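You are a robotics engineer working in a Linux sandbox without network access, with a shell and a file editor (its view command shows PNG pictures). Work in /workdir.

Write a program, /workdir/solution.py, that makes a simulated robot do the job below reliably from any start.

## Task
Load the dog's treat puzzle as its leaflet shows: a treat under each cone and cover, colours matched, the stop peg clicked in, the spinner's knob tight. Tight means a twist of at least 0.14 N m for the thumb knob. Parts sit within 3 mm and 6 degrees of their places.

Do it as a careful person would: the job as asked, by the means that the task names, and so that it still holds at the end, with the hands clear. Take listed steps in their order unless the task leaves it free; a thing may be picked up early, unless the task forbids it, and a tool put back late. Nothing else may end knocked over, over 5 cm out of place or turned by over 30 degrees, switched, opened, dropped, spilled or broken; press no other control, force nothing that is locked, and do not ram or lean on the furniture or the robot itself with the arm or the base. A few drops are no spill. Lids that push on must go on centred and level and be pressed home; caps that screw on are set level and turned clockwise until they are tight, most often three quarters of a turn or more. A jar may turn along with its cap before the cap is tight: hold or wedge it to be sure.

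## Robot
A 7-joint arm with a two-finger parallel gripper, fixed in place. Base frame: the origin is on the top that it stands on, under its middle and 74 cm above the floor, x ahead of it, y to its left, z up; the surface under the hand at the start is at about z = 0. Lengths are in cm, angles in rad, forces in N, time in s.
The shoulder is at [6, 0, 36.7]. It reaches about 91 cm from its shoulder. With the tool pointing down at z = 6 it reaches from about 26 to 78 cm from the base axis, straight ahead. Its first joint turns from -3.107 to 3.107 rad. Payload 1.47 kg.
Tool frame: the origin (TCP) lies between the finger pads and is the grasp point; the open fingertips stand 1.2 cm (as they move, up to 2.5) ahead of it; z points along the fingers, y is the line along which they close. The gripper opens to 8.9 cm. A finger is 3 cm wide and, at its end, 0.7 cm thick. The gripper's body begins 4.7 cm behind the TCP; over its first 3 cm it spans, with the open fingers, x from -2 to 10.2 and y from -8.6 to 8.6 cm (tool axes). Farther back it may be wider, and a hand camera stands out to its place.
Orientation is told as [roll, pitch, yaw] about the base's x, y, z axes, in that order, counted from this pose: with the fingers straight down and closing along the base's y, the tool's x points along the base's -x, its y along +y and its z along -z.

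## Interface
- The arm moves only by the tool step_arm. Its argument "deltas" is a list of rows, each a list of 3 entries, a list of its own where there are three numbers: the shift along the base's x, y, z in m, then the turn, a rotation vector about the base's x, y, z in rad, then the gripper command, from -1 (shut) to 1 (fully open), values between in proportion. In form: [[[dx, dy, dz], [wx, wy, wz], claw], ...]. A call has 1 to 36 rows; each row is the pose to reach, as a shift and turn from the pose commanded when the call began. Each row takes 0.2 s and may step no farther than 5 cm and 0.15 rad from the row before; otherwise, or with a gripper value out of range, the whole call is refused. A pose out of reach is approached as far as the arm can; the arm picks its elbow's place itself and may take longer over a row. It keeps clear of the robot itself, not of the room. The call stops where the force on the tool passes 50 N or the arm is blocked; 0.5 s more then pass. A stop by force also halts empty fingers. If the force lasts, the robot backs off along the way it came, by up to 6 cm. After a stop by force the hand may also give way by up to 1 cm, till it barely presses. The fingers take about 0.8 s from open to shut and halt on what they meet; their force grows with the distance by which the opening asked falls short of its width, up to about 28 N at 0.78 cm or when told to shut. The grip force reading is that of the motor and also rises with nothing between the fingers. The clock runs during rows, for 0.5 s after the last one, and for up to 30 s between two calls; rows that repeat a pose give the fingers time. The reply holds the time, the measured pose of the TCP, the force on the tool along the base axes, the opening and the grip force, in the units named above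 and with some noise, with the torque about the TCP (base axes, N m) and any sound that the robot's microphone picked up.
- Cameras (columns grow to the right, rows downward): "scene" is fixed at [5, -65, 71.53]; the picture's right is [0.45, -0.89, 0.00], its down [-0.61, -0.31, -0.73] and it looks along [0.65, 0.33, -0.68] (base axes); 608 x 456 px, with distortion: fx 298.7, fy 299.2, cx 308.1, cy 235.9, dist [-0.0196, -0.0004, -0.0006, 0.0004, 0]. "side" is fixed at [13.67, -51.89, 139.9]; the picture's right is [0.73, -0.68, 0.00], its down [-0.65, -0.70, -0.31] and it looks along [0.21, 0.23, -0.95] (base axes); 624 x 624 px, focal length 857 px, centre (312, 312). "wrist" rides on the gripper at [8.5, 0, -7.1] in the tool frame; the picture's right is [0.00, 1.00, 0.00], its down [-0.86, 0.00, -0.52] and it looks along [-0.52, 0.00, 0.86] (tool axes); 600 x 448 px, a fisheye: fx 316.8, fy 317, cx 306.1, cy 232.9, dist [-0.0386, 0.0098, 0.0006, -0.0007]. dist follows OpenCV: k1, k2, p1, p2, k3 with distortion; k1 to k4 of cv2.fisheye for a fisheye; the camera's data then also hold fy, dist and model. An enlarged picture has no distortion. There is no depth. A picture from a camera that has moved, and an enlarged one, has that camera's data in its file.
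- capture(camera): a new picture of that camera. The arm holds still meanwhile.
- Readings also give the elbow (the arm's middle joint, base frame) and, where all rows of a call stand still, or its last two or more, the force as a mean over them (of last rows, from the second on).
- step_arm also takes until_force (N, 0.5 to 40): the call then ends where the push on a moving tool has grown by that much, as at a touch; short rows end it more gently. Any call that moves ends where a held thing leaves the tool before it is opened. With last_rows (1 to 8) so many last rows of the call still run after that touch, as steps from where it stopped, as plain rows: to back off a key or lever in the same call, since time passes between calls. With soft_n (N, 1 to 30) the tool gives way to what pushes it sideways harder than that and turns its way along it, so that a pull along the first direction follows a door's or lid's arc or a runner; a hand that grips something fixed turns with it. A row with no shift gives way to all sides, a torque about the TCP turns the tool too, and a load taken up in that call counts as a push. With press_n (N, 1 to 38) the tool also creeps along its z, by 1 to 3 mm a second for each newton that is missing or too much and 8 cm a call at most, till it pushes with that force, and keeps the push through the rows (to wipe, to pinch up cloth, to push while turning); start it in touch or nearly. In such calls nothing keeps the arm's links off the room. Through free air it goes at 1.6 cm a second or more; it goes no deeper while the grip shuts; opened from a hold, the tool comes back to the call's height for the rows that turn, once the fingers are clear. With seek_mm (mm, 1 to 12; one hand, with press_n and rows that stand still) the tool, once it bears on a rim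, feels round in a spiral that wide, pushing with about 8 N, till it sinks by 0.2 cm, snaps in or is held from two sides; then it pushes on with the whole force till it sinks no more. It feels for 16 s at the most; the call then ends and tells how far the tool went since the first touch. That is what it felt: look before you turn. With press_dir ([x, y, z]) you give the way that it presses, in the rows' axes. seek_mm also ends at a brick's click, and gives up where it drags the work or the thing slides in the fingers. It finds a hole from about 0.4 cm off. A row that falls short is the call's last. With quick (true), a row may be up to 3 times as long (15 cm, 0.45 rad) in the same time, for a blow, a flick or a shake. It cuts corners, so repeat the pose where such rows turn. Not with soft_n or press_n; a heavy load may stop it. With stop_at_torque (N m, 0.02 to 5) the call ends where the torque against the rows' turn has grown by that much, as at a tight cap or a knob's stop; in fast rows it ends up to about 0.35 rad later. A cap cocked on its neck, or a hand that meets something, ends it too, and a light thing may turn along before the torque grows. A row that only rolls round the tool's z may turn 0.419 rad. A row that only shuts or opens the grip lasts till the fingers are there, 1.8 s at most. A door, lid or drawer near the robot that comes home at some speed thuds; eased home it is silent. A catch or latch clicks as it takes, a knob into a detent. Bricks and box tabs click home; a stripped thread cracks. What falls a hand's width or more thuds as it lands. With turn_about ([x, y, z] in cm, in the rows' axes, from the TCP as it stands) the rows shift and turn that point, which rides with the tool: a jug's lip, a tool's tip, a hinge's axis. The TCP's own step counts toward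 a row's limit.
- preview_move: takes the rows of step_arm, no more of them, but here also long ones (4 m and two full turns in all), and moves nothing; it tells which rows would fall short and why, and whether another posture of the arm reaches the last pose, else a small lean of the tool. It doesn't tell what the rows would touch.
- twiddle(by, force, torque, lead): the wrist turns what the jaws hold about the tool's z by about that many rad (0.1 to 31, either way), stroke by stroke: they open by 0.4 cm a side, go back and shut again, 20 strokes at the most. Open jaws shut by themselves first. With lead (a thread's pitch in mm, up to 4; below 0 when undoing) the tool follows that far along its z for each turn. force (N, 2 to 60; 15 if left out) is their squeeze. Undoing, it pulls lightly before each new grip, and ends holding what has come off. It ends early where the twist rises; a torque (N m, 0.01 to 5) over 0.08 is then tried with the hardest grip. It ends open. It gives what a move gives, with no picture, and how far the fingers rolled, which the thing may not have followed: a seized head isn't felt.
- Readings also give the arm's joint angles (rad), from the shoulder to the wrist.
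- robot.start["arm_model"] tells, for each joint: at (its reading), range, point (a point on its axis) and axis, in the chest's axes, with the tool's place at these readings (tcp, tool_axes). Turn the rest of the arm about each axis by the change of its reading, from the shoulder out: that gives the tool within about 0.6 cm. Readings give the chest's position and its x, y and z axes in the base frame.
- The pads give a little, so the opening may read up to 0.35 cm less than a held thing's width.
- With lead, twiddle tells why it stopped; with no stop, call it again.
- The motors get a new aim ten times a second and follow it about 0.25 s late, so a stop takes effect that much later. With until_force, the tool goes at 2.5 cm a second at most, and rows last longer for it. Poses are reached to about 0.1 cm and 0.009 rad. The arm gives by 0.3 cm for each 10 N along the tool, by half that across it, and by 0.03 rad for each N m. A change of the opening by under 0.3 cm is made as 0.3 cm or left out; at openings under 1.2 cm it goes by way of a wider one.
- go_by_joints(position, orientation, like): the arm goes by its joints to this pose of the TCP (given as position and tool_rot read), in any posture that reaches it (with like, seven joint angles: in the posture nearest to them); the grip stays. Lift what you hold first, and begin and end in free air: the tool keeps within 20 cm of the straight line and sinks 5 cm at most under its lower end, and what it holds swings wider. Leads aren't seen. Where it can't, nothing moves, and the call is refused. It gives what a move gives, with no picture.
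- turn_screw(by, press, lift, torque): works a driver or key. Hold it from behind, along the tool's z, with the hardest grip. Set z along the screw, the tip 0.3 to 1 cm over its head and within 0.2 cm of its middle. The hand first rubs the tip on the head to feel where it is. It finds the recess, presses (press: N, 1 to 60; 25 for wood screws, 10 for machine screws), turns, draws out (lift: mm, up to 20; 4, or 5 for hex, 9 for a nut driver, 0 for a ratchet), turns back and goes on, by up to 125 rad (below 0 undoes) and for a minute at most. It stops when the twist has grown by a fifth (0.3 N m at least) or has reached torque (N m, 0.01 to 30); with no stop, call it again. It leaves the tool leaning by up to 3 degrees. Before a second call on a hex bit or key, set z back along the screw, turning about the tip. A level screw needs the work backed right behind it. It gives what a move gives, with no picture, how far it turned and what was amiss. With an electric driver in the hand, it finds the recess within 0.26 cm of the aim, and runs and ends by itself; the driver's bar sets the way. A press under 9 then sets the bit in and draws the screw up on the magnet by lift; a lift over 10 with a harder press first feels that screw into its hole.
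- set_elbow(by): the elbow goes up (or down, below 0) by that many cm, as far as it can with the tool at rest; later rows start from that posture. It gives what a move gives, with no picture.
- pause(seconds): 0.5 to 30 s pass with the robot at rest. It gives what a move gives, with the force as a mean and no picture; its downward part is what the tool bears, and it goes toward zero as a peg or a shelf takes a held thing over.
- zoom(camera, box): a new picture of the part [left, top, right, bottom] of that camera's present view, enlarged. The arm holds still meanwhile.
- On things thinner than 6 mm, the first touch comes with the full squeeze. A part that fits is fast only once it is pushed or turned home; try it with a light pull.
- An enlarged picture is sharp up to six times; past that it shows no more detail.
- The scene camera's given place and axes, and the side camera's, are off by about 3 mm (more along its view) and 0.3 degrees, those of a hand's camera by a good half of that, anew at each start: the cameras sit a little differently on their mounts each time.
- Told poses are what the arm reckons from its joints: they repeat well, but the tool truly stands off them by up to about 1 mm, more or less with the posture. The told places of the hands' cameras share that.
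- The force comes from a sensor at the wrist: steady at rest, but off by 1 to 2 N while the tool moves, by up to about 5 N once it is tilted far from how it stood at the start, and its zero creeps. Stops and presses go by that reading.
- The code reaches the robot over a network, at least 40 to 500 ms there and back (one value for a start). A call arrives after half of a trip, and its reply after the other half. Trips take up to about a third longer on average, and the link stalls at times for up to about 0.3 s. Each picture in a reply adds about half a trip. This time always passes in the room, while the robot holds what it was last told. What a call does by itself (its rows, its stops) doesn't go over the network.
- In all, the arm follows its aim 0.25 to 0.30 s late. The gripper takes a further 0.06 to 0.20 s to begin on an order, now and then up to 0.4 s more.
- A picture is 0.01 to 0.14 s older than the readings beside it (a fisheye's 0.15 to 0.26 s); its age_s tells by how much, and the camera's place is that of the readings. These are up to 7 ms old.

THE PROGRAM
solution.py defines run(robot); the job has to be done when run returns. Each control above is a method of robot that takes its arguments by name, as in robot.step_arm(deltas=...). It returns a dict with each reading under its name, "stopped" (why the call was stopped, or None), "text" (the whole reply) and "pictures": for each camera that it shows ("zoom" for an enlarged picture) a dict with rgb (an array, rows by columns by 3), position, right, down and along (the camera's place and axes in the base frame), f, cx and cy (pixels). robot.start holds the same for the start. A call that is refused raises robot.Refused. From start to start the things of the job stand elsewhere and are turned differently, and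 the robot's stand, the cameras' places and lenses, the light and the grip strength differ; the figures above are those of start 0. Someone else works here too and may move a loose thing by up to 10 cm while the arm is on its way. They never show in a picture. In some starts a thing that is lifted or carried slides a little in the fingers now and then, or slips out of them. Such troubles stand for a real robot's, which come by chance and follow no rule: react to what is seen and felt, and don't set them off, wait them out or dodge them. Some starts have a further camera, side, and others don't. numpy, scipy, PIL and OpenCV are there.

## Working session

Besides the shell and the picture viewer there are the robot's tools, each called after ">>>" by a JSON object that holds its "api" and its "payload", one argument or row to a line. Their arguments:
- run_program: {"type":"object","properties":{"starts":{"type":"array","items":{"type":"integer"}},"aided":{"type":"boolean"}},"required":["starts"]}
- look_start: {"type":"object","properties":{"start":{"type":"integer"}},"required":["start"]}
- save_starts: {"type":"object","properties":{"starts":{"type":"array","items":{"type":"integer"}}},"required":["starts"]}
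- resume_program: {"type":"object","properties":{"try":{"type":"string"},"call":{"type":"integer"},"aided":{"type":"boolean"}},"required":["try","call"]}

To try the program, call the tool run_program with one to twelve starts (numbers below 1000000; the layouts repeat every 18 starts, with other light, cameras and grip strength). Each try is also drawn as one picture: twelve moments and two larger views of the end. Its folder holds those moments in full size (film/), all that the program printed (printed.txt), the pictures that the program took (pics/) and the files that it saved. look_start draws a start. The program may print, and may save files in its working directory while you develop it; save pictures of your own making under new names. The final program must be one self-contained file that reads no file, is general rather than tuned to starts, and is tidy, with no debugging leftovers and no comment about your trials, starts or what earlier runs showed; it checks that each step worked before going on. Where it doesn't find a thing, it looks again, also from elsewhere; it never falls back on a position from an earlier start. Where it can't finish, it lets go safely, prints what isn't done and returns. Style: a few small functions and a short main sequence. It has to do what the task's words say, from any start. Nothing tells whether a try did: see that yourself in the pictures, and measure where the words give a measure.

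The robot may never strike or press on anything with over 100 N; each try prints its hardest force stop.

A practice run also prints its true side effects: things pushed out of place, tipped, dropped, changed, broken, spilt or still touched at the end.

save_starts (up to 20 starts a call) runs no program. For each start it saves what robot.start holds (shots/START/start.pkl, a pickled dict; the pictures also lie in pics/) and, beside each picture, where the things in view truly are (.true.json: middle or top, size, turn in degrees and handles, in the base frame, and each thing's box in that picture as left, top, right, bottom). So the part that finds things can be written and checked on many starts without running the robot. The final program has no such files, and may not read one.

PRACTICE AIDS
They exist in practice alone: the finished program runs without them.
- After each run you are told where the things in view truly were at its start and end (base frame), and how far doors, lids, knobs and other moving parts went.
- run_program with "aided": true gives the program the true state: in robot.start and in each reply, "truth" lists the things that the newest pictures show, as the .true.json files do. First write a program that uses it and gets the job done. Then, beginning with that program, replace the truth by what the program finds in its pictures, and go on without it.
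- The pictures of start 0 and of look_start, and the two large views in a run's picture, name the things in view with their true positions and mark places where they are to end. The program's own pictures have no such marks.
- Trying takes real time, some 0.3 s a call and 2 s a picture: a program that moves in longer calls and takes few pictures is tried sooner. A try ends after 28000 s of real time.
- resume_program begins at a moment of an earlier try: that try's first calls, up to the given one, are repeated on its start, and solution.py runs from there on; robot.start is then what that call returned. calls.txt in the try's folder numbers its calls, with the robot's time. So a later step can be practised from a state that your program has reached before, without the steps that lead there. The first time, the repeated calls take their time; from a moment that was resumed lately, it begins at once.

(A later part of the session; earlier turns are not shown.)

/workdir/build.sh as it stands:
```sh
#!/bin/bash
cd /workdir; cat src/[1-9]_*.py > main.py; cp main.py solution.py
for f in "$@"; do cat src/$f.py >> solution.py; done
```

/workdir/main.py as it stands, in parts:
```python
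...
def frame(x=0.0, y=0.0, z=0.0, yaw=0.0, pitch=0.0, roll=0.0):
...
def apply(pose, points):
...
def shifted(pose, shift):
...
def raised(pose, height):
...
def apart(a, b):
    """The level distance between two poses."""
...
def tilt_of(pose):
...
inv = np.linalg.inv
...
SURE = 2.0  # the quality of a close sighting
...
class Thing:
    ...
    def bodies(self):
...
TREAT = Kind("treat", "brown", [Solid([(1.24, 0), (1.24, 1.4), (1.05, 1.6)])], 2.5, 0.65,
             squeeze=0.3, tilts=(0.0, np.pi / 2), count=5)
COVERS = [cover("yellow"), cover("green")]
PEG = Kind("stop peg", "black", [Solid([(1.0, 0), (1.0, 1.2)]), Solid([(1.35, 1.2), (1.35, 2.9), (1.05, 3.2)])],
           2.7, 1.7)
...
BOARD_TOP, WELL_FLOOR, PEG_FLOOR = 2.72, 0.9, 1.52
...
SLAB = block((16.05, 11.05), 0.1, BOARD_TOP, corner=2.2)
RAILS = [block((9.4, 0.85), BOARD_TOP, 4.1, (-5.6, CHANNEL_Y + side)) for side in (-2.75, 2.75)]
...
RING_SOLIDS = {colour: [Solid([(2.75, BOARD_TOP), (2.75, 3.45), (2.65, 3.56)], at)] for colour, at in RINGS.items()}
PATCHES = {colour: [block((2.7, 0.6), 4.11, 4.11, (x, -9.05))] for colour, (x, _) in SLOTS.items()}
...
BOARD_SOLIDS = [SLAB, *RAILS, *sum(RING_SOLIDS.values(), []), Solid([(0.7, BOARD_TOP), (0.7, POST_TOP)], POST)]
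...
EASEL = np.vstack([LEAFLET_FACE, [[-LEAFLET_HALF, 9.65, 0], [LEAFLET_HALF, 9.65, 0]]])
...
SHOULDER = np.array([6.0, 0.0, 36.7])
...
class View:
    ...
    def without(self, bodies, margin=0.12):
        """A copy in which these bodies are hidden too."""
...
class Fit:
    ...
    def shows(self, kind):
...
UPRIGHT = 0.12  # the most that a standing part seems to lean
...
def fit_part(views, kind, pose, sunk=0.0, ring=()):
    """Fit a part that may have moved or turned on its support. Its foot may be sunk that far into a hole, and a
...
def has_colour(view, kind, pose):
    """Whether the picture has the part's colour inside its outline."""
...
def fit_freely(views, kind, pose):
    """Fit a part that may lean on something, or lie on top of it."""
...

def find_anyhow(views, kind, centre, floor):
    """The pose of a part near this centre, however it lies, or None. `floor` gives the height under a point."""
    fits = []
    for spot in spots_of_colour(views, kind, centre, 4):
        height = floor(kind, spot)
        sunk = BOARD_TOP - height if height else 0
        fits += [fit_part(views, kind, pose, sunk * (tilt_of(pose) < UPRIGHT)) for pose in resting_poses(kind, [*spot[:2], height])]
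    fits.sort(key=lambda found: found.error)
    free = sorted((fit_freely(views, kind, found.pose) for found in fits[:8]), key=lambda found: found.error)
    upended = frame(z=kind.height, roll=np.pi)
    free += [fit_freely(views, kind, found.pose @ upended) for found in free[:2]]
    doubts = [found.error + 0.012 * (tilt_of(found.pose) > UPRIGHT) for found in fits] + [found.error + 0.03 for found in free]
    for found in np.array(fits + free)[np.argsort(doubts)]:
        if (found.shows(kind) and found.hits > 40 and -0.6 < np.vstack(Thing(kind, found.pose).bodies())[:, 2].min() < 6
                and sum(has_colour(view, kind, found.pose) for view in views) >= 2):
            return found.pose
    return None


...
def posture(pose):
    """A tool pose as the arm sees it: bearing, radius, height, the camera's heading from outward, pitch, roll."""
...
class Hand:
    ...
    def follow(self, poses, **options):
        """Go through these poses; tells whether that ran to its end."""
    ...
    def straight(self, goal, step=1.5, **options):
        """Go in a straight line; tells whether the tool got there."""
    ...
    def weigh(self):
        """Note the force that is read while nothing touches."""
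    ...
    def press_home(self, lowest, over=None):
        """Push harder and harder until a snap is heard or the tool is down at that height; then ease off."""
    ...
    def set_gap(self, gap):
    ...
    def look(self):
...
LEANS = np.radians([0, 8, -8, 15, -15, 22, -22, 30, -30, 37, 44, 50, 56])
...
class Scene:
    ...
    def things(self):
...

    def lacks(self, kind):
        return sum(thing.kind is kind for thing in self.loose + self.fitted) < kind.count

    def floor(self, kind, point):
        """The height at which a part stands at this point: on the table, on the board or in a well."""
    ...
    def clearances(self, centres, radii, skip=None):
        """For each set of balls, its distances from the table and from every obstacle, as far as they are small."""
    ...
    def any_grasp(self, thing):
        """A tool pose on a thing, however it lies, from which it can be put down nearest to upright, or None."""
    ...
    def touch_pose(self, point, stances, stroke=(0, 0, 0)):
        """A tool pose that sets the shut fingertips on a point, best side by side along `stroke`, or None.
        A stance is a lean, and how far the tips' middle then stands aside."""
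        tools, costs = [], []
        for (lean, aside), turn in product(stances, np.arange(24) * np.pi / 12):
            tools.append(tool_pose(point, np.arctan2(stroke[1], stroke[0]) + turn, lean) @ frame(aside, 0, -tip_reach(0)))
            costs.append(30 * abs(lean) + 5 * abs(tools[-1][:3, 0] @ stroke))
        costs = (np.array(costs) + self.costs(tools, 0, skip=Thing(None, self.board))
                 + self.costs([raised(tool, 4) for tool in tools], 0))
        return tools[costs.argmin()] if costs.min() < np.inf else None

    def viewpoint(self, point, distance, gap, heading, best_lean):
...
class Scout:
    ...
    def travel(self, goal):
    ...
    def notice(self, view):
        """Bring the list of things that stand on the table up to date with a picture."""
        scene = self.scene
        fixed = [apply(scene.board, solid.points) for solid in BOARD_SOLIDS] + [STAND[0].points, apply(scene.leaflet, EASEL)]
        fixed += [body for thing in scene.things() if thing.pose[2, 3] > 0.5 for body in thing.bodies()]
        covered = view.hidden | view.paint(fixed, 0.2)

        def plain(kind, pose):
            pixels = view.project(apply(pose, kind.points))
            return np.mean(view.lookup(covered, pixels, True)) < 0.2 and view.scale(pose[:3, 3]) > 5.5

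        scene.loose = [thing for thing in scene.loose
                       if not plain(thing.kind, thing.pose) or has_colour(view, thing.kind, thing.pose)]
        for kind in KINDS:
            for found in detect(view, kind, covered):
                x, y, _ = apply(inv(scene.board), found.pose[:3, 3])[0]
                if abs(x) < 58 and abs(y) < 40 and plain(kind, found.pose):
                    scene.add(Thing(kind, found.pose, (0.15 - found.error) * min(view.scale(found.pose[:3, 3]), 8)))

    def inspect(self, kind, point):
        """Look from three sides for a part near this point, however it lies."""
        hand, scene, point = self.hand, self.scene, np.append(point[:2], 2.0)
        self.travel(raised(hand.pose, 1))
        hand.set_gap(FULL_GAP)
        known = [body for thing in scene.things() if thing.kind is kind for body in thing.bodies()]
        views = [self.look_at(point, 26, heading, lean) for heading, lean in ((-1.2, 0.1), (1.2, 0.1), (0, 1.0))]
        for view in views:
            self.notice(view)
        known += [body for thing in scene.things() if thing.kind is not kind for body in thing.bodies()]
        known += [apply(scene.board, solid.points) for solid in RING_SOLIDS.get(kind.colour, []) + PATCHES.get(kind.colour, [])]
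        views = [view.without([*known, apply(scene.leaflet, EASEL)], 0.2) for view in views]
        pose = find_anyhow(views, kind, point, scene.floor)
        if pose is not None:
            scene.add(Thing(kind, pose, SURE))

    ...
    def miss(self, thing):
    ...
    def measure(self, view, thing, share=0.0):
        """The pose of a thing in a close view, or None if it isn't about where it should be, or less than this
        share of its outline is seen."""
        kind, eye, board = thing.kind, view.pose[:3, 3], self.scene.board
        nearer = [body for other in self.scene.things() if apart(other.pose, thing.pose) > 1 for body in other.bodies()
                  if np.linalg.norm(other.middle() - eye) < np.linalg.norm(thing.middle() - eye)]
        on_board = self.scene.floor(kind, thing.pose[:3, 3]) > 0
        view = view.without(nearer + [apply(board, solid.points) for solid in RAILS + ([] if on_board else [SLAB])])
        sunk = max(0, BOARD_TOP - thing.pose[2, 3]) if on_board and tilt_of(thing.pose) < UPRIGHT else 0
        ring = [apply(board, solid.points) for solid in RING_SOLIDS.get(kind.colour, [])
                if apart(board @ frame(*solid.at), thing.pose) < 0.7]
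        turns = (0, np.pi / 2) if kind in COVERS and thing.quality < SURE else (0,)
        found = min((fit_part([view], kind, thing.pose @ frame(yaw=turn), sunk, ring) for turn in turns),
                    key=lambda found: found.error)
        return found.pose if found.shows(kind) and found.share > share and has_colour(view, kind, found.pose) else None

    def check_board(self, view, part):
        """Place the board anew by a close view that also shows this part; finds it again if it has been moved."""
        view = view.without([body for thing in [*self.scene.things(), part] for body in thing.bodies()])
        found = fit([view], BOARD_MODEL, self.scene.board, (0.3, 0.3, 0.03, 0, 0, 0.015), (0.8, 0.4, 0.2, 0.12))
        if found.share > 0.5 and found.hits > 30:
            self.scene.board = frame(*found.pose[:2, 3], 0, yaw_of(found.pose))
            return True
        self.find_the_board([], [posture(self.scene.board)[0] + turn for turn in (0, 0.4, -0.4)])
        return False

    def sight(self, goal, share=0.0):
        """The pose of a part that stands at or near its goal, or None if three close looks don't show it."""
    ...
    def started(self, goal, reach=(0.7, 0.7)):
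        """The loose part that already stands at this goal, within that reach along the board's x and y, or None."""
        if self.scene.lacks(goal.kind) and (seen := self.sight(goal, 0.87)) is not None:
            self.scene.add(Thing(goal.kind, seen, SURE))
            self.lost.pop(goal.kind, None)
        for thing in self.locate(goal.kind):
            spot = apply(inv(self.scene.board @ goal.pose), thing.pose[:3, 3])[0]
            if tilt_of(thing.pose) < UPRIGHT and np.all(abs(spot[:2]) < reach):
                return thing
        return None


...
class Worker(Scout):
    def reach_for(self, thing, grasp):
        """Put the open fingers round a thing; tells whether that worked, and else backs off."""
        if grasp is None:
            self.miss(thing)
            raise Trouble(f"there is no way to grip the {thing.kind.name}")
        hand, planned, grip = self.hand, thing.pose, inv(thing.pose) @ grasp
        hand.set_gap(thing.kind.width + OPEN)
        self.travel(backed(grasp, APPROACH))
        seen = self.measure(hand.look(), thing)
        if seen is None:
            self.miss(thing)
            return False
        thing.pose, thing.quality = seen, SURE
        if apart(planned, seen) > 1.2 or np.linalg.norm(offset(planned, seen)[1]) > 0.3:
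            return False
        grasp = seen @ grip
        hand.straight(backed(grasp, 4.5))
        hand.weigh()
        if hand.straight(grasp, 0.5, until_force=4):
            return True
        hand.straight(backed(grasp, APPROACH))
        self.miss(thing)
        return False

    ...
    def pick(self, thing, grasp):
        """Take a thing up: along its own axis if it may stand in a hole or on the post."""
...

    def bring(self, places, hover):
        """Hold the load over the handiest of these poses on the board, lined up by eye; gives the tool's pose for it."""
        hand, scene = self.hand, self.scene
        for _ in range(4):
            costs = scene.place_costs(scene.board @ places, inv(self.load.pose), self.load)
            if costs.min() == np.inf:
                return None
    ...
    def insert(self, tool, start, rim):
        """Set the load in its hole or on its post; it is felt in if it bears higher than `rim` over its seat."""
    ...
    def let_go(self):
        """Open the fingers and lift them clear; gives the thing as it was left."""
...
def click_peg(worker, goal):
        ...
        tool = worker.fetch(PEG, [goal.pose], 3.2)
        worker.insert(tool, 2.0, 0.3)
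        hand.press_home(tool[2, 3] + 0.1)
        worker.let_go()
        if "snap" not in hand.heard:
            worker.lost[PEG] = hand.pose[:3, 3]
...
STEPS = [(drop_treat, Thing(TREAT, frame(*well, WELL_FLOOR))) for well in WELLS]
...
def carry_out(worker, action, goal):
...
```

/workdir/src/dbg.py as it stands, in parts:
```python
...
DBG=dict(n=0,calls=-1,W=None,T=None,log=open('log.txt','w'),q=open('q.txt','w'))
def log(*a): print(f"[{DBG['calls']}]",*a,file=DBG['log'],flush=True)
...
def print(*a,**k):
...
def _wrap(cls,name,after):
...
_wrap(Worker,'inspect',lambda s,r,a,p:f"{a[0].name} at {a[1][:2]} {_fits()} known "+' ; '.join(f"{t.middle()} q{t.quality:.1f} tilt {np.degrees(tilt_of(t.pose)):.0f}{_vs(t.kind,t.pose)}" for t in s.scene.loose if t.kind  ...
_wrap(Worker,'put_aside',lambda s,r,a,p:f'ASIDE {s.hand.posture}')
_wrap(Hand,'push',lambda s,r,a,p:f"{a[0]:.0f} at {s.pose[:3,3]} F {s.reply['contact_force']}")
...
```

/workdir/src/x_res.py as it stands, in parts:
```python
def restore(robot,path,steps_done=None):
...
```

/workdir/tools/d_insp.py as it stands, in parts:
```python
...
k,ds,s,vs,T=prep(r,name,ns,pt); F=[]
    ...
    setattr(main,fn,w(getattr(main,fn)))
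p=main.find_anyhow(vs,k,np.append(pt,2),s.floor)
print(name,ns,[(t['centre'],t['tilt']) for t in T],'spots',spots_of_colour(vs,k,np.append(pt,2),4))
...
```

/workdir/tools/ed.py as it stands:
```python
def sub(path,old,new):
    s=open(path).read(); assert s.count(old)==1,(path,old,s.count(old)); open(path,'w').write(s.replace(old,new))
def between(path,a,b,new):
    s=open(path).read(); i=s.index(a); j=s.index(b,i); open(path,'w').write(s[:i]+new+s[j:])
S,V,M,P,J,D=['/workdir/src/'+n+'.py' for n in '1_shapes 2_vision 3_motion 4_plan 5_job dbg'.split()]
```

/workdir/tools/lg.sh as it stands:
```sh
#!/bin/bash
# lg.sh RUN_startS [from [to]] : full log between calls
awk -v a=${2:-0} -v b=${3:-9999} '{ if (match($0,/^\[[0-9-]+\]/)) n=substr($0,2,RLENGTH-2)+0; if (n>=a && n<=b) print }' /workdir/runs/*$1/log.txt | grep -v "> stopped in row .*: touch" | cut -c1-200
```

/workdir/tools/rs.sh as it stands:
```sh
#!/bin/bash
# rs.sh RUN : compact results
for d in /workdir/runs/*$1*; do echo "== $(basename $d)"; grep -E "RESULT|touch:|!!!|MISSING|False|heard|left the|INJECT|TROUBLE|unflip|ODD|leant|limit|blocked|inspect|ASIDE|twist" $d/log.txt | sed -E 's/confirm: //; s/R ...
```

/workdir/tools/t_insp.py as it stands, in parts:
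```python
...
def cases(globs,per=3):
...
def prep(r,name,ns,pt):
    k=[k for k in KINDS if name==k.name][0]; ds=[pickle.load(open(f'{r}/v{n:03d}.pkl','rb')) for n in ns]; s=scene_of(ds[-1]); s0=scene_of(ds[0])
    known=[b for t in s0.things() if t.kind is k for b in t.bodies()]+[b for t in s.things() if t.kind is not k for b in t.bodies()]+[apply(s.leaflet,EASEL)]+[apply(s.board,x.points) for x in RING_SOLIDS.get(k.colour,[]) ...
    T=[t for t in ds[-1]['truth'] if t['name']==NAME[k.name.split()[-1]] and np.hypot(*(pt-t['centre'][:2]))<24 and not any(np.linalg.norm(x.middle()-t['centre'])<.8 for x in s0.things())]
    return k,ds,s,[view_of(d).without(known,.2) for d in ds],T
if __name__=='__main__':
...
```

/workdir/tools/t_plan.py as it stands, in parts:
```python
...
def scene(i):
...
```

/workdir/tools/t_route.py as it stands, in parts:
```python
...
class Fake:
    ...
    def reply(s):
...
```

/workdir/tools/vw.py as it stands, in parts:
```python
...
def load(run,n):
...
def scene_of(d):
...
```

```bash
cd /workdir; cp -r src bak/src_034; cat > /tmp/e.py <<'E'
from ed import *
# cones at their rings
sub(V,'''def find_anyhow(views, kind, centre, floor):
    """The pose of a part near this centre, however it lies, or None. `floor` gives the height under a point."""
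    fits = []
''','''def find_anyhow(views, kind, centre, floor, seats):
    """The pose of a part near this centre, however it lies, or None. `floor` gives the height under a point.
    At the poses `seats`, where little of it would show, it is also sought upright and cocked."""
    fits = [fit_part(views, kind, seat) for seat in seats]
''')
sub(V,'''    free += [fit_freely(views, kind, found.pose @ upended) for found in free[:2]]
''','''    free += [fit_freely(views, kind, found.pose @ upended) for found in free[:2]]
    free += [fit_freely(views, kind, seat @ frame(yaw=yaw) @ frame(-0.5, 0, 0.4, pitch=0.35)) for seat in seats for yaw in range(6)]
''')
sub(J,'''        known += [apply(scene.board, solid.points) for solid in RING_SOLIDS.get(kind.colour, []) + PATCHES.get(kind.colour, [])]
        views = [view.without([*known, apply(scene.leaflet, EASEL)], 0.2) for view in views]
        pose = find_anyhow(views, kind, point, scene.floor)
''','''        known += scene.bodies(PATCHES.get(kind.colour, [])) + [apply(scene.leaflet, EASEL)]
        rings = RING_SOLIDS.get(kind.colour, [])
        views = [view.without(known, 0.2).without(scene.bodies(rings), 0) for view in views]
        pose = find_anyhow(views, kind, point, scene.floor, [scene.board @ frame(*ring.at, BOARD_TOP) for ring in rings])
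''')
sub(P,'''    def lacks(self, kind):''','''    def bodies(self, solids):
        return [apply(self.board, solid.points) for solid in solids]

    def lacks(self, kind):''')
sub(J,'''        fixed = [apply(scene.board, solid.points) for solid in BOARD_SOLIDS] + [''','''        fixed = scene.bodies(BOARD_SOLIDS) + [''')
between(J,'        kind, eye, board = thing.kind, view.pose','    def check_board','''        kind, eye, scene = thing.kind, view.pose[:3, 3], self.scene
        nearer = [body for other in scene.things() if apart(other.pose, thing.pose) > 1 for body in other.bodies()
                  if np.linalg.norm(other.middle() - eye) < np.linalg.norm(thing.middle() - eye)]
        on_board = scene.floor(kind, thing.pose[:3, 3]) > 0
        view = view.without(nearer + scene.bodies(RAILS + ([] if on_board else [SLAB])))
        sunk = max(0, BOARD_TOP - thing.pose[2, 3]) if on_board and tilt_of(thing.pose) < UPRIGHT else 0
        ring = scene.bodies(solid for solid in RING_SOLIDS.get(kind.colour, []) if apart(scene.board @ frame(*solid.at), thing.pose) < 2)
        turns = (0, np.pi / 2) if kind in COVERS and thing.quality < SURE else (0,)
        found = min((fit_part([view], kind, thing.pose @ frame(yaw=turn), sunk, ring) for turn in turns),
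                    key=lambda found: found.error)
        cocked = ring and apart(fit_part([view.without(ring, 0)], kind, thing.pose).pose, thing.pose) > 0.45
        return found.pose if found.shows(kind) and found.share > share and has_colour(view, kind, found.pose) and not cocked else None

''')
sub(J,'self.sight(goal, 0.87)','self.sight(goal, 0.92)')
# shove
sub(P,'''        costs = (np.array(costs) + self.costs(tools, 0, skip=Thing(None, self.board))
                 + self.costs([raised(tool, 4) for tool in tools], 0))
        return tools[costs.argmin()] if costs.min() < np.inf else None
''','''        skip = Thing(None, self.board) if 0 < self.floor(TREAT, point) < BOARD_TOP else None  # they may enter a well
        costs = np.array(costs) + self.costs(tools, 0, skip) + self.costs([raised(tool, 4) for tool in tools], 0)
        return tools[costs.argmin()] if costs.min() < np.inf else None

    def ways_out(self, thing):
        """Level directions from a thing, those that lead to the most room and into easy reach first."""
        middle, angles = thing.middle(), np.arange(12) * np.pi / 6
        ways = np.column_stack([np.cos(angles), np.sin(angles), 0 * angles])
        probes = [*middle[:2], self.floor(PEG, middle) + 0.5] + 3 * ways[:, None] + 2.5 * ways
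        free = self.clearances(probes.reshape(-1, 1, 3), np.zeros(1), thing).min(0).reshape(12, 12) > 0.3
        radii = np.linalg.norm((middle + 3 * ways - SHOULDER)[:, :2], axis=1)
        return ways[np.argsort(0.02 * abs(radii - 45) - free.mean(1))]
''')
sub(J,'''            if grasp is None:
                self.pick(thing, scene.any_grasp(thing))
            elif self.pick(thing, grasp) and (tool := self.bring(places, hover)) is not None:
                return tool
''','''            if grasp is not None:
                if self.pick(thing, grasp) and (tool := self.bring(places, hover)) is not None:
                    return tool
            elif (grasp := scene.any_grasp(thing)) is not None:
                self.pick(thing, grasp)
            else:
                self.shove(thing)
''')
sub(J,'''    def bring(self, places, hover):''','''    def shove(self, thing):
        """Push a thing that can't be gripped where it lies towards more room, with the shut fingers."""
        hand, middle = self.hand, thing.middle()
        for way, height in product(self.scene.ways_out(thing), (-0.3, 0.3, 0.8)):
            behind = ((np.vstack(thing.bodies()) - middle) @ way).min() - 1.3
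            tool = self.scene.touch_pose(middle + behind * way + [0, 0, height], [(lean, 0) for lean in LEANS[::2]], way)
            if tool is not None:
                hand.set_gap(0)
                self.travel(raised(tool, 4))
                if hand.straight(tool, 0.3, until_force=3):
                    hand.straight(shifted(tool, 3.2 * way), 0.2, until_force=3)
                hand.straight(raised(hand.pose, 5))
                break
        self.miss(thing)

    def bring(self, places, hover):''')
# peg
sub(J,'''        worker.insert(tool, 2.0, 0.3)
''','''        worker.insert(tool, 2.0, 0.3)
        hand.set_gap(PEG.width + 0.4)  # loose for a moment, it settles straight
        hand.set_gap(PEG.width - PEG.squeeze)
''')
sub(D,"_wrap(Worker,'put_aside'","_wrap(Worker,'shove',lambda s,r,a,p:f'SHOVE {a[0].kind.name} {a[0].middle()} to {s.hand.pose[:3,3]}')\n_wrap(Worker,'put_aside'")
sub('/workdir/tools/t_insp.py',"+[apply(s.board,x.points) for x in RING_SOLIDS.get(k.colour,[])+PATCHES.get(k.colour,[])]","+s.bodies(PATCHES.get(k.colour,[])); s.seats=[s.board@frame(*x.at,BOARD_TOP) for x in RING_SOLIDS.get(k.colour,[])]")
sub('/workdir/tools/t_insp.py',"without(known,.2) for d","without(known,.2).without(s.bodies(RING_SOLIDS.get(k.colour,[])),0) for d")
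sub('/workdir/tools/t_insp.py',"np.append(pt,2),s.floor)","np.append(pt,2),s.floor,s.seats)")
sub('/workdir/tools/d_insp.py',"np.append(pt,2),s.floor)","np.append(pt,2),s.floor,s.seats)")
sub('/workdir/tools/rs.sh',"|ASIDE|","|ASIDE|SHOVE|")
E
PYTHONPATH=tools python3 /tmp/e.py && ./build.sh dbg; export OMP_NUM_THREADS=1; (PER=4 python3 tools/t_insp.py 0/2 '034_*' '02[56]_*' | grep cone > /tmp/o1 &  PER=4 python3 tools/t_insp.py 1/2 '034_*' '02[56]_*' | grep cone > /tmp/o2; wait); sort /tmp/o1 /tmp/o2 | cut -c1-170
```

```text
026_start11 purple cone [188, 190, 192] None [([48.7, -18.9, 5.3], 0)] 4s
026_start11 purple cone [196, 199, 201] None [([48.7, -18.9, 5.3], 0)] 4s
026_start11 purple cone [205, 207, 209] None [([48.7, -18.9, 5.3], 0)] 4s
026_start11 purple cone [216, 219, 221] None [([48.7, -18.9, 5.3], 0)] 4s
026_start12 purple cone [176, 178, 180] None [([46.7, -12.8, 5.3], 0)] 5s
026_start12 purple cone [184, 187, 189] ok 0.18 z5.3 t0  5s
026_start12 purple cone [193, 196, 198] ok 0.20 z5.3 t0  5s
026_start12 purple cone [202, 205, 207] None  3s
026_start15 purple cone [212, 214, 216] None [([50.3, -8.0, 5.3], 0)] 4s
026_start15 purple cone [220, 223, 225] ok 0.16 z5.3 t0  5s
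026_start15 purple cone [229, 232, 234] None [([50.3, -8.0, 5.3], 0)] 4s
026_start15 purple cone [238, 240, 242] None  2s
034_start0 blue cone [388, 391, 393] ok 0.24 z5.4 t22  5s
034_start0 blue cone [397, 400, 402] ok 0.28 z5.3 t22  5s
034_start0 blue cone [409, 411, 413] ok 0.25 z5.4 t22  5s
034_start0 blue cone [417, 420, 422] ok 0.30 z5.3 t22  7s
034_start1 blue cone [315, 318, 320] ok 0.05 z5.6 t21  6s
034_start1 blue cone [324, 327, 329] ok 0.15 z5.6 t21  5s
034_start1 blue cone [335, 337, 339] [ 28.1  -41.08   5.25] 21  3s
034_start1 blue cone [343, 345, 347] None  2s
034_start1 red cone [504, 506, 508] [ 29.97 -32.33   5.32] 0 [([29.8, -32.2, 5.6], 14)] 5s
034_start1 red cone [512, 515, 517] ok 0.16 z5.7 t14  6s
034_start2 red cone [249, 252, 256] ok 0.05 z5.1 t56  7s
034_start2 red cone [260, 262, 264] ok 0.13 z5.3 t56  6s
034_start3 blue cone [276, 279, 281] ok 0.24 z6.0 t15  7s
034_start4 purple cone [384, 387, 389] ok 0.14 z5.0 t71  6s
034_start4 red cone [469, 472, 474] ok 0.13 z5.3 t46  5s
034_start4 red cone [481, 483, 485] ok 0.13 z5.2 t46  5s
034_start4 red cone [489, 491, 493] ok 0.38 z5.6 t46  6s
```

```bash
cd /workdir; export OMP_NUM_THREADS=1; N=5 python3 tools/d_insp.py 034_start1 508;  N=4 python3 tools/d_insp.py 026_start12 180; N=4 python3 tools/d_insp.py 026_start15 216;  N=4 python3 tools/d_insp.py 026_start11 192
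```

```text
red cone [504, 506, 508] [([29.8, -32.2, 5.6], 14)] spots [array([ 28.88, -31.17,   6.5 ]), array([ 31.88, -30.17,   4.4 ]), array([ 33.38, -27.67,   0.9 ]), array([ 26.88, -33.17,   3.7 ])]
fit_freely [ 29.73 -32.1    5.64] 14 n70 s1.00 e0.024 [1, 1, 1]
fit_freely [ 29.74 -32.09   5.47] 12 n67 s0.99 e0.031 [1, 1, 0]
fit_freely [ 29.74 -31.99   5.31] 14 n72 s0.99 e0.032 [1, 1, 1]
fit_freely [ 29.76 -32.2    5.76] 14 n59 s1.00 e0.032 [1, 1, 0]
fit_freely [ 29.72 -32.04   5.37] 14 n72 s0.97 e0.039 [1, 1, 0]
purple cone [176, 178, 180] [([46.7, -12.8, 5.3], 0)] spots [array([ 44.64, -15.26,   3.  ]), array([ 46.14, -14.26,   6.5 ]), array([ 51.64, -11.76,   6.5 ]), array([ 52.14, -10.26,   2.3 ])]
fit_freely [ 46.15 -13.     5.67] 19 n1 s0.50 e0.150 [0, 0, 0]
fit_freely [ 46.86 -12.63   5.43] 18 n3 s0.12 e0.268 [0, 0, 0]
fit_freely [ 53.66 -11.57   4.75] 21 n28 s0.08 e0.279 [0, 0, 0]
fit_freely [ 53.83 -10.63   3.44] 102 n23 s0.06 e0.284 [0, 0, 0]
purple cone [212, 214, 216] [([50.3, -8.0, 5.3], 0)] spots [array([48.76, -8.53,  6.5 ]), array([58.26, -9.53,  2.3 ]), array([48.76, -6.03,  5.1 ]), array([56.26, -5.53,  3.7 ])]
fit_part [50.38 -7.92  5.32] 0 n3 s0.20 e0.241 [0, 1, 1]
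fit_freely [50.67 -8.17  5.4 ] 11 n8 s0.18 e0.247 [0, 0, 0]
fit_freely [57.79 -7.17  5.78] 9 n22 s0.07 e0.279 [0, 0, 0]
fit_freely [50.49 -8.02  5.27] 2 n1 s0.07 e0.280 [1, 0, 0]
purple cone [188, 190, 192] [([48.7, -18.9, 5.3], 0)] spots [array([ 48.8 , -15.93,   3.7 ]), array([ 46.8 , -17.93,   5.1 ]), array([ 44.8 , -17.43,   0.9 ]), array([ 51.3 , -16.93,   3.  ])]
fit_part [ 48.95 -19.12   5.32] 0 n4 s0.33 e0.202 [1, 0, 1]
fit_freely [ 49.06 -19.36   5.27] 24 n2 s0.22 e0.236 [0, 0, 0]
fit_freely [ 49.26 -19.     5.21] 17 n4 s0.11 e0.269 [0, 0, 0]
fit_part [ 49.93 -16.9    4.57] 104 n14 s0.09 e0.275 [0, 0, 0]
```

```bash
cd /workdir; cat > /tmp/e.py <<'E'
from ed import *
sub(V,'''    free += [fit_freely(views, kind, seat @''','''    fits += [fit_freely(views, kind, seat @''')
E
PYTHONPATH=tools python3 /tmp/e.py && ./build.sh dbg; export OMP_NUM_THREADS=1; cat > /tmp/a.py <<'E'
import sys; sys.path[:0]=['tools']
from t_insp import *
for r,name,ns,pt in cases(['034_start[01]'],4):
    if 'cone' not in name: continue
    k,ds,s,vs,T=prep(r,name,ns,pt); p=find_anyhow(vs,k,np.append(pt,2),s.floor,s.seats)
    print(r[-10:],name,ns,p is not None and (Thing(k,p).middle(),round(np.degrees(tilt_of(p)))),[(t['centre'],t['tilt']) for t in T])
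# shove plans
for run,n in (('34.5',320),('34.0',237),('34.4',293)):
  d,v=load(run,n); s=scene_of(d)
  for th in s.loose:
    if th.kind is PEG:
        t0=time.time(); g=s.any_grasp(th); m=th.middle(); print(run,n,apply(inv(s.board),m),np.degrees(tilt_of(th.pose)),g is not None,time.time()-t0)
        for way,h in product(s.ways_out(th),(-.3,.3,.8)):
            b=((np.vstack(th.bodies())-m)@way).min()-1.3; tool=s.touch_pose(m+b*way+[0,0,h],[(l,0) for l in LEANS[::2]],way)
            if tool is not None: print('   way',way@s.board[:3,:3],h,posture(tool),time.time()-t0); break
E
python3 /tmp/a.py; grep -n -B3 "!!!.*no way" runs/034_start[045]/log.txt | cut -c1-200 | head -30
```

```text
034_start0 blue cone [388, 391, 393] (array([ 51.73, -10.56,   5.43]), 23) [([51.9, -10.5, 5.6], 22)]
034_start0 blue cone [397, 400, 402] (array([ 51.81, -10.48,   5.34]), 24) [([51.9, -10.5, 5.6], 22)]
034_start0 blue cone [409, 411, 413] (array([ 51.72, -10.54,   5.44]), 24) [([51.9, -10.5, 5.6], 22)]
034_start0 blue cone [417, 420, 422] (array([ 51.81, -10.47,   5.32]), 25) [([51.9, -10.5, 5.6], 22)]
034_start1 blue cone [315, 318, 320] (array([ 28.3 , -40.58,   5.56]), 23) [([28.3, -40.6, 5.6], 21)]
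034_start1 blue cone [324, 327, 329] (array([ 28.42, -40.52,   5.61]), 22) [([28.3, -40.6, 5.6], 21)]
034_start1 blue cone [335, 337, 339] (array([ 28.1 , -41.08,   5.25]), 21) []
034_start1 blue cone [343, 345, 347] False []
034_start1 red cone [504, 506, 508] (array([ 29.73, -32.1 ,   5.64]), 14) [([29.8, -32.2, 5.6], 14)]
034_start1 red cone [512, 515, 517] (array([ 29.72, -32.29,   5.42]), 7) [([29.8, -32.2, 5.6], 14)]
runs/034_start0/log.txt-117-[233] regroup: unflip for [-0.44 50.74 17.15  1.11  0.    0.  ]  q [-0.4  -0.18  0.03  2.17  0.01  1.15 -1.12]
runs/034_start0/log.txt-118-[237] inspect: stop peg at [ 48.07 -24.61] (n117 s0.71 e0.110)(n268 s0.97 e0.039)(n205 s0.70 e0.103) known [ 47.22 -24.52   3.69] q2.0 tilt 28 err [-0.08 -0.02 -0.11] TILT 
runs/034_start0/log.txt-119-[237] grip TROUBLE there is no way to grip the stop peg 
runs/034_start0/log.txt:120:[237] !!! Trying again: there is no way to grip the stop peg.
--
runs/034_start0/log.txt-127-[247] measure: stop peg MISSING (n36 s0.68 e0.093) err [ 0.47 -0.22 -0.68] TILT 34
runs/034_start0/log.txt-128-[256] inspect: stop peg at [ 47.22 -24.52] (n264 s0.96 e0.040)(n221 s0.84 e0.062)(n264 s0.96 e0.041) known [ 47.24 -24.52   3.68] q2.0 tilt 29 err [-0.06 -0.02 -0.12] TILT 
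runs/034_start0/log.txt-129-[256] grip TROUBLE there is no way to grip the stop peg 
runs/034_start0/log.txt:130:[256] !!! Trying again: there is no way to grip the stop peg.
--
runs/034_start0/log.txt-136-[264] measure: stop peg MISSING (n37 s0.70 e0.087) err [ 0.47 -0.21 -0.68] TILT 34
runs/034_start0/log.txt-137-[272] inspect: stop peg at [ 47.24 -24.52] (n121 s0.70 e0.118)(n263 s0.96 e0.039)(n201 s0.68 e0.107) known [ 47.21 -24.52   3.67] q2.0 tilt 30 err [-0.09 -0.02 -0.13] TILT 
runs/034_start0/log.txt-138-[272] grip TROUBLE there is no way to grip the stop peg 
runs/034_start0/log.txt:139:[272] !!! Trying again: there is no way to grip the stop peg.
--
runs/034_start4/log.txt-144-[284] measure: stop peg MISSING (n33 s0.59 e0.137) err [-0.17 -0.26 -0.78] TILT 78
runs/034_start4/log.txt-145-[293] inspect: stop peg at [ 53.99 -20.35] (n217 s0.79 e0.084)(n216 s0.79 e0.082)(n217 s0.79 e0.083) known [ 54.71 -20.23   3.67] q2.0 tilt 72 err [ 0.11  0.07 -0.23] TILT 
runs/034_start4/log.txt-146-[293] grip TROUBLE there is no way to grip the stop peg 
runs/034_start4/log.txt:147:[293] !!! Trying again: there is no way to grip the stop peg.
--
runs/034_start4/log.txt-153-[301] measure: stop peg MISSING (n33 s0.59 e0.132) err [-0.19 -0.26 -0.78] TILT 78
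runs/034_start4/log.txt-154-[309] inspect: stop peg at [ 54.71 -20.23] (n123 s0.75 e0.094)(n221 s0.81 e0.073)(n221 s0.80 e0.074) known [ 54.69 -20.24   3.68] q2.0 tilt 75 err [ 0.09  0.06 -0.22] TILT 
runs/034_start4/log.txt-155-[309] grip TROUBLE there is no way to grip the stop peg 
runs/034_start4/log.txt:156:[309] !!! Trying again: there is no way to grip the stop peg.
--
runs/034_start5/log.txt-162-[311] measure: stop peg MISSING (n26 s0.46 e0.147) err [-0.94  1.76 -0.98] TILT 90
runs/034_start5/log.txt-163-[320] inspect: stop peg at [36.4  16.04] (n214 s0.77 e0.087)(n220 s0.80 e0.078)(n217 s0.78 e0.084) known [37.45 15.14  4.06] q2.0 tilt 90 err [ 0.05  0.14 -0.04] TILT 90 tr
runs/034_start5/log.txt-164-[320] grip TROUBLE there is no way to grip the stop peg 
runs/034_start5/log.txt:165:[320] !!! Trying again: there is no way to grip the stop peg.
--
```

```bash
cd /workdir; for a in "5 320" "5 285" "0 237" "4 293" "1 493" "0 377"; do set -- $a; grep -E "^ *$2[ .:]" runs/034_start$1/calls.txt | cut -c1-100; done; head -3 runs/034_start5/calls.txt | cut -c1-200
```

```text
320 793.1 s capture
285 713.1 s step_arm
237 539.2 s capture
293 593.5 s capture
493 1049.7 s step_arm
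377 861.7 s step_arm
1 1.5 s step_arm
2 7.8 s step_arm
3 10.8 s step_arm
```

```bash
cd /workdir; cat > src/x_t.py <<'E'

CASES={713.1:('034_start5/v282',7),793.1:('034_start5/v320',7),539.2:('034_start0/v237',7),593.5:('034_start4/v293',7),1049.7:('034_start1/v490',10),861.7:('034_start0/v372',9)}
def run(robot):
    key=min(CASES,key=lambda t:abs(t-robot.start['time'])); name,k=CASES[key]
    w=restore(robot,f'/workdir/runs/{name}.pkl',k); hand=w.hand; kind=STEPS[k][1].kind
    try:
        if key==713.1:
            hand.weigh(); hand.unloaded=np.array([0.,0,0])
            hand.set_gap(PEG.width + 0.4); hand.set_gap(PEG.width - PEG.squeeze); hand.press_home(5.9); w.let_go()
        w.load=None; w.lost[kind]=apply(w.scene.board,STEPS[k][1].middle())[0]
        carry_out(w,*STEPS[k])
    except Exception: print(traceback.format_exc())
E
./build.sh dbg x_res x_t
```

```text
(no output)
```

>>> {"api": "resume_program", "payload": {
  "try": "034_start5",
  "call": 285,
  "aided": true
}}

```text
start 5: the program ran to its end; ended at 997 s after 118 calls; force stops 0; side effects: none; picture: runs/035_start5/film.png
truly, at the start (base frame, cm): puzzle board middle [44.3, 14.8, 2.8], turned -144.0 degrees; liver treat middle [54.6, 35.7, 0.8], turned -149.0 degrees; liver treat middle [49.4, 41.9, 0.8], turned -110.0 degrees; liver treat middle [59.5, 46.0, 0.8], turned -51.0 degrees; liver treat middle [59.3, 32.2, 0.8], turned 7.0 degrees; liver treat middle [64.8, 34.4, 0.8], turned 7.0 degrees; wooden cone middle [76.9, 28.5, 2.6], turned -136.0 degrees; wooden cone middle [79.0, 36.7, 2.6], turned -165.0 degrees; wooden cone middle [68.9, 24.6, 2.6], turned -152.0 degrees; sliding cover middle [18.9, -10.1, 1.7], turned -145.0 degrees; sliding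 cover middle [19.8, 6.5, 1.7], turned -137.0 degrees; bone spinner middle [38.0, -20.2, 0.8], turned -103.0 degrees; stop peg middle [24.9, -0.1, 1.6], turned -109.0 degrees; thumb knob middle [34.6, -10.9, 1.4], turned -149.0 degrees; puzzle leaflet middle [72.7, -4.8, 13.3], turned -119.0 degrees
truly, at the end (base frame, cm): puzzle board middle [44.3, 14.8, 2.8], turned -144.0 degrees; liver treat middle [57.6, 16.2, 1.7], turned -147.0 degrees; liver treat middle [50.7, 18.0, 1.7], turned -97.0 degrees; liver treat middle [50.3, 10.8, 1.7], turned -66.0 degrees; liver treat middle [43.5, 22.0, 1.7], turned -87.0 degrees; liver treat middle [50.0, 26.6, 1.7], turned -74.0 degrees; wooden cone middle [76.9, 28.5, 2.6], turned -136.0 degrees; wooden cone middle [79.0, 36.7, 2.6], turned -165.0 degrees; wooden cone middle [68.9, 24.6, 2.6], turned -152.0 degrees; sliding cover middle [50.1, 26.6, 4.4], turned -145.0 degrees; sliding cover middle [43.7, 21.9, 4.4], turned -145.0 degrees; bone spinner middle [38.0, -20.2, 0.8], turned -103.0 degrees; stop peg middle [36.5, 16.8, 3.1], turned -94.0 degrees; thumb knob middle [34.6, -10.9, 1.4], turned -149.0 degrees; puzzle leaflet middle [72.7, -4.8, 13.3], turned -119.0 degrees
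Trying again: the stop peg has not clicked in.
```

>>> {"api": "resume_program", "payload": {
  "try": "034_start5",
  "call": 320,
  "aided": true
}}

```text
start 5: the program ran to its end; ended at 1002 s after 71 calls; force stops 0; side effects: none; picture: runs/036_start5/film.png
truly, at the start (base frame, cm): puzzle board middle [44.3, 14.8, 2.8], turned -144.0 degrees; liver treat middle [54.6, 35.7, 0.8], turned -149.0 degrees; liver treat middle [49.4, 41.9, 0.8], turned -110.0 degrees; liver treat middle [59.5, 46.0, 0.8], turned -51.0 degrees; liver treat middle [59.3, 32.2, 0.8], turned 7.0 degrees; liver treat middle [64.8, 34.4, 0.8], turned 7.0 degrees; wooden cone middle [76.9, 28.5, 2.6], turned -136.0 degrees; wooden cone middle [79.0, 36.7, 2.6], turned -165.0 degrees; wooden cone middle [68.9, 24.6, 2.6], turned -152.0 degrees; sliding cover middle [18.9, -10.1, 1.7], turned -145.0 degrees; sliding cover middle [19.8, 6.5, 1.7], turned -137.0 degrees; bone spinner middle [38.0, -20.2, 0.8], turned -103.0 degrees; stop peg middle [24.9, -0.1, 1.6], turned -109.0 degrees; thumb knob middle [34.6, -10.9, 1.4], turned -149.0 degrees; puzzle leaflet middle [72.7, -4.8, 13.3], turned -119.0 degrees
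truly, at the end (base frame, cm): puzzle board middle [44.3, 14.5, 2.8], turned -144.0 degrees; liver treat middle [57.5, 16.0, 1.7], turned -146.0 degrees; liver treat middle [50.8, 18.0, 1.7], turned -97.0 degrees; liver treat middle [50.4, 10.8, 1.7], turned -66.0 degrees; wooden cone middle [76.9, 28.5, 2.6], turned -136.0 degrees; wooden cone middle [79.0, 36.7, 2.6], turned -165.0 degrees; wooden cone middle [68.9, 24.6, 2.6], turned -152.0 degrees; sliding cover middle [50.1, 26.5, 4.4], turned -144.0 degrees; sliding cover middle [43.6, 21.7, 4.4], turned -144.0 degrees; bone spinner middle [38.0, -20.2, 0.8], turned -103.0 degrees; stop peg middle [36.4, 16.4, 3.1], turned 107.0 degrees; thumb knob middle [34.6, -10.9, 1.4], turned -149.0 degrees; puzzle leaflet middle [72.7, -4.8, 13.3], turned -119.0 degrees
```

```bash
cd /workdir; tools/lg.sh 035_start5 | grep -v "check_board\|regroup" | cut -c1-170 | awk '!/push:/ || NR%3==0'; echo; tools/lg.sh 036_start5 | grep -v "check_board\|regroup\|push:" | cut -c1-170
```

```text
[0]   > the tool went since the first touch: [0.31, -0.41, -0.27] | stopped in row 8: it sank and bears again, or is held from two sides F [1.1, -4.7, 3.9] M [-0.08, -0.1
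[4] push: 9 at [36.8  16.38  6.62] F [1.1, -1.4, 4.7]
[7] push: 18 at [36.8  16.38  6.62] F [-2.7, -1.5, 18.9]
[10] push: 27 at [36.79 16.37  6.62] F [-1.4, -0.1, 24.7]
[13] push: 36 at [36.77 16.37  6.54] F [-1.6, -1.6, 32.8]
[16] push: 23 at [36.76 16.38  5.82] F [2.9, 2.7, 20.9]
[22] ODD joints: leeway 0.49 step 0.29 rows 31 took 8.3 r 35 from [ 0.86  0.11 -0.35  2.71  0.17  0.33  1.29] expected [-1.11  0.54  1.2   2.55 -0.04  0.62 -1.97] got [-1
[23] measure: stop peg MISSING (n41 s0.75 e0.089) err [-0.35  0.59 -0.68] TILT 34
[25] measure: stop peg MISSING (n41 s0.75 e0.078) err [-0.36  0.55 -0.68] TILT 34
[29] measure: stop peg MISSING (n43 s0.80 e0.073) err [-0.36  0.47 -0.68] TILT 34
[37] inspect: stop peg at [36.47 16.85] (n87 s0.74 e0.080)(n238 s0.93 e0.051)(n237 s0.93 e0.051) known [36.81 16.36  3.57] q2.0 tilt 29 err [ 0.01  0.06 -0.23] TILT 34 tr
[40] measure: stop peg  (n79 s1.00 e0.025) err [ 0.06  0.07 -0.23] TILT 34
[43] grip: stop peg True gap 2.72 f 26.3 r35 psi -1.3 lean 1 t=814.0
[48] lower: -0.12 (tool z 3.5)
[50] put_aside: ASIDE [ 0.75 59.86  8.38  1.22 -0.52  0.01]
[53] measure: stop peg  (n76 s0.96 e0.030) err [0.04 0.1  0.  ]
[56] grip: stop peg True gap 2.64 f 24.4 r60 psi -0.1 lean -0 t=847.1
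[61] lower: 0.94 (tool z 5.7)
[62]   > the tool went since the first touch: [0.15, -0.29, -0.02] | stopped in row 8: it sank and bears again, or is held from two sides F [0.9, -4.2, 2.0] M [-0.03, -0.
[67] push: 12 at [36.67 16.48  6.35] F [-1.9, -1.4, 10.2]
[70] push: 21 at [36.66 16.46  6.2 ] F [-4.0, -0.4, 23.0]
[73] push: 30 at [36.64 16.45  6.17] F [-3.7, -0.9, 29.9]
[76] push: 39 at [36.65 16.45  5.63] F [-2.5, -0.7, 33.7]
[79] push: 2 at [36.65 16.45  5.63] F [6.0, 2.2, 0.5]
[81] !!! Trying again: the stop peg has not clicked in.
[83] measure: stop peg  (n56 s1.00 e0.012) err [ 0.02 -0.03 -0.68] TILT 6
[88] touch: 0.75 F [-0.2  0.1 -0.6] psi 0.3 lean -0
[92] measure: stop peg  (n76 s1.00 e0.038) err [ 0.16 -0.1   0.07] TILT 5
[95] grip: stop peg True gap 2.68 f 25.1 r35 psi -1.3 lean -0 t=939.5
[100] lower: 1.27 (tool z 5.7)
[101]   > the tool went since the first touch: [0.08, -0.25, -0.62] | stopped in row 8: it sank and bears again, or is held from two sides F [-0.6, -0.3, 0.6] M [0.1, -0.
[105] push: 9 at [36.59 16.62  6.3 ] F [-2.3, -1.4, 8.6]
[108] push: 18 at [36.54 16.61  6.2 ] F [-2.9, -1.9, 18.0]
[111] push: 27 at [36.55 16.59  6.09] F [-3.3, -0.7, 25.3]
[112]   > heard: snap F [-0.8, 0.8, 21.0] M [0.03, -0.03, -0.04] gap 2.68
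[113] push: 13 at [36.54 16.61  5.7 ] F [3.3, 0.7, 9.1]
[118] measure: stop peg  (n56 s1.00 e0.027) err [-0.01 -0.04  0.02]
[118] confirm: seen [-0.04  0.01] RESULT stop peg [-0.07 -0.   -0.02] yaw 0 tilt 1 t=995.9

[2] measure: stop peg MISSING (n30 s0.54 e0.152) err [-0.95  1.78 -0.98] TILT 90
[5] measure: stop peg MISSING (n29 s0.52 e0.149) err [-0.87  1.67 -0.98] TILT 90
[8] measure: stop peg MISSING (n32 s0.57 e0.137) err [-0.97  1.8  -0.98] TILT 90
[18] inspect: stop peg at [36.46 16.76] (n265 s0.92 e0.045)(n227 s0.79 e0.084)(n209 s0.76 e0.088) known [37.45 15.13  4.06] q2.0 tilt 90 err [ 0.05  0.13 -0.04] TILT 90 t
[23] shove: SHOVE stop peg [37.45 15.13  4.06] to [37.53 15.   11.15]
[31] inspect: stop peg at [37.45 15.13] (n112 s0.64 e0.120)(n221 s0.79 e0.078)(n224 s0.80 e0.077) known [39.09 12.56  4.06] q2.0 tilt 90 err [0.09 0.06 0.06] TILT 90 trut
[34] measure: stop peg  (n71 s0.95 e0.041) err [0.12 0.08 0.06] TILT 90
[37] grip: stop peg True gap 2.64 f 24.6 r36 psi -1.4 lean -30 t=912.5
[41] lower: -0.20 (tool z 2.8)
[43] put_aside: ASIDE [ 0.8  59.79  7.57 -1.23 -1.05  0.  ]
[46] measure: stop peg  (n79 s1.00 e0.024) err [ 0.05  0.04 -0.  ]
[49] grip: stop peg True gap 2.68 f 25.0 r60 psi 0.1 lean -0 t=943.7
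[54] lower: 0.96 (tool z 5.7)
[55]   > the tool went since the first touch: [-0.08, -0.42, -0.27] | stopped in row 8: it sank and bears again, or is held from two sides F [-1.4, -6.5, 2.3] M [-0.16, -
[65]   > heard: snap F [0.6, -0.7, 18.0] M [0.05, -0.05, -0.05] gap 2.68
[71] measure: stop peg  (n56 s1.00 e0.028) err [0.   0.   0.02]
[71] confirm: seen [0.   0.02] RESULT stop peg [ 0.07  0.02 -0.02] yaw 0 tilt 1 t=1000.8
```

```bash
cd /workdir
cat > src/x_t.py <<'E'

def run(robot):
    w=restore(robot,'/workdir/runs/034_start5/v282.pkl',7); hand=w.hand
    c=hand.pose.copy(); c[:3,3]=[36.58,16.58,5.75]
    hand.straight(raised(c,1.5)); out=[]
    for dy in np.arange(-3,4)*.09:
        for dx in np.arange(-3,4)*.09:
            p=shifted(c,[dx,dy,0]); hand.follow([raised(p,1.45)]*3); f0=np.array(hand.reply['contact_force']); m0=np.array(hand.reply['moment'])
            hand.straight(raised(p,.5),.04,until_force=3)
            z=hand.pose[2,3]-c[2,3]; f=np.array(hand.reply['contact_force'])-f0; m=np.array(hand.reply['moment'])-m0
            out.append([dx,dy,z,*f,*m]); hand.follow([raised(hand.pose,1.45-z)]*2)
    np.save('map.npy',out); hand.look(); log([t for t in DBG['T'] if t['name'] in('stop peg','puzzle board')],hand.pose)
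E
./build.sh dbg x_res x_t
```

```text
(no output)
```

>>> {"api": "resume_program", "payload": {
  "try": "034_start5",
  "call": 282,
  "aided": true
}}

```text
start 5: the program ran to its end; ended at 1020 s after 149 calls; force stops 0; side effects: puzzle stop is still touched; picture: runs/037_start5/film.png
truly, at the start (base frame, cm): puzzle board middle [44.3, 14.8, 2.8], turned -144.0 degrees; liver treat middle [54.6, 35.7, 0.8], turned -149.0 degrees; liver treat middle [49.4, 41.9, 0.8], turned -110.0 degrees; liver treat middle [59.5, 46.0, 0.8], turned -51.0 degrees; liver treat middle [59.3, 32.2, 0.8], turned 7.0 degrees; liver treat middle [64.8, 34.4, 0.8], turned 7.0 degrees; wooden cone middle [76.9, 28.5, 2.6], turned -136.0 degrees; wooden cone middle [79.0, 36.7, 2.6], turned -165.0 degrees; wooden cone middle [68.9, 24.6, 2.6], turned -152.0 degrees; sliding cover middle [18.9, -10.1, 1.7], turned -145.0 degrees; sliding cover middle [19.8, 6.5, 1.7], turned -137.0 degrees; bone spinner middle [38.0, -20.2, 0.8], turned -103.0 degrees; stop peg middle [24.9, -0.1, 1.6], turned -109.0 degrees; thumb knob middle [34.6, -10.9, 1.4], turned -149.0 degrees; puzzle leaflet middle [72.7, -4.8, 13.3], turned -119.0 degrees
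truly, at the end (base frame, cm): puzzle board middle [44.3, 14.8, 2.8], turned -144.0 degrees; liver treat middle [57.6, 16.2, 1.7], turned -147.0 degrees; liver treat middle [50.8, 18.0, 1.7], turned -97.0 degrees; liver treat middle [50.4, 10.8, 1.7], turned -66.0 degrees; liver treat middle [43.5, 22.0, 1.7], turned -87.0 degrees; liver treat middle [50.0, 26.6, 1.7], turned -74.0 degrees; wooden cone middle [76.9, 28.5, 2.6], turned -136.0 degrees; wooden cone middle [79.0, 36.7, 2.6], turned -165.0 degrees; wooden cone middle [68.9, 24.6, 2.6], turned -152.0 degrees; sliding cover middle [50.1, 26.6, 4.4], turned -145.0 degrees; sliding cover middle [43.7, 22.0, 4.4], turned -145.0 degrees; bone spinner middle [38.0, -20.2, 0.8], turned -103.0 degrees; stop peg middle [36.7, 17.0, 4.7], turned -166.0 degrees; thumb knob middle [34.6, -10.9, 1.4], turned -149.0 degrees; puzzle leaflet middle [72.7, -4.8, 13.3], turned -119.0 degrees
```

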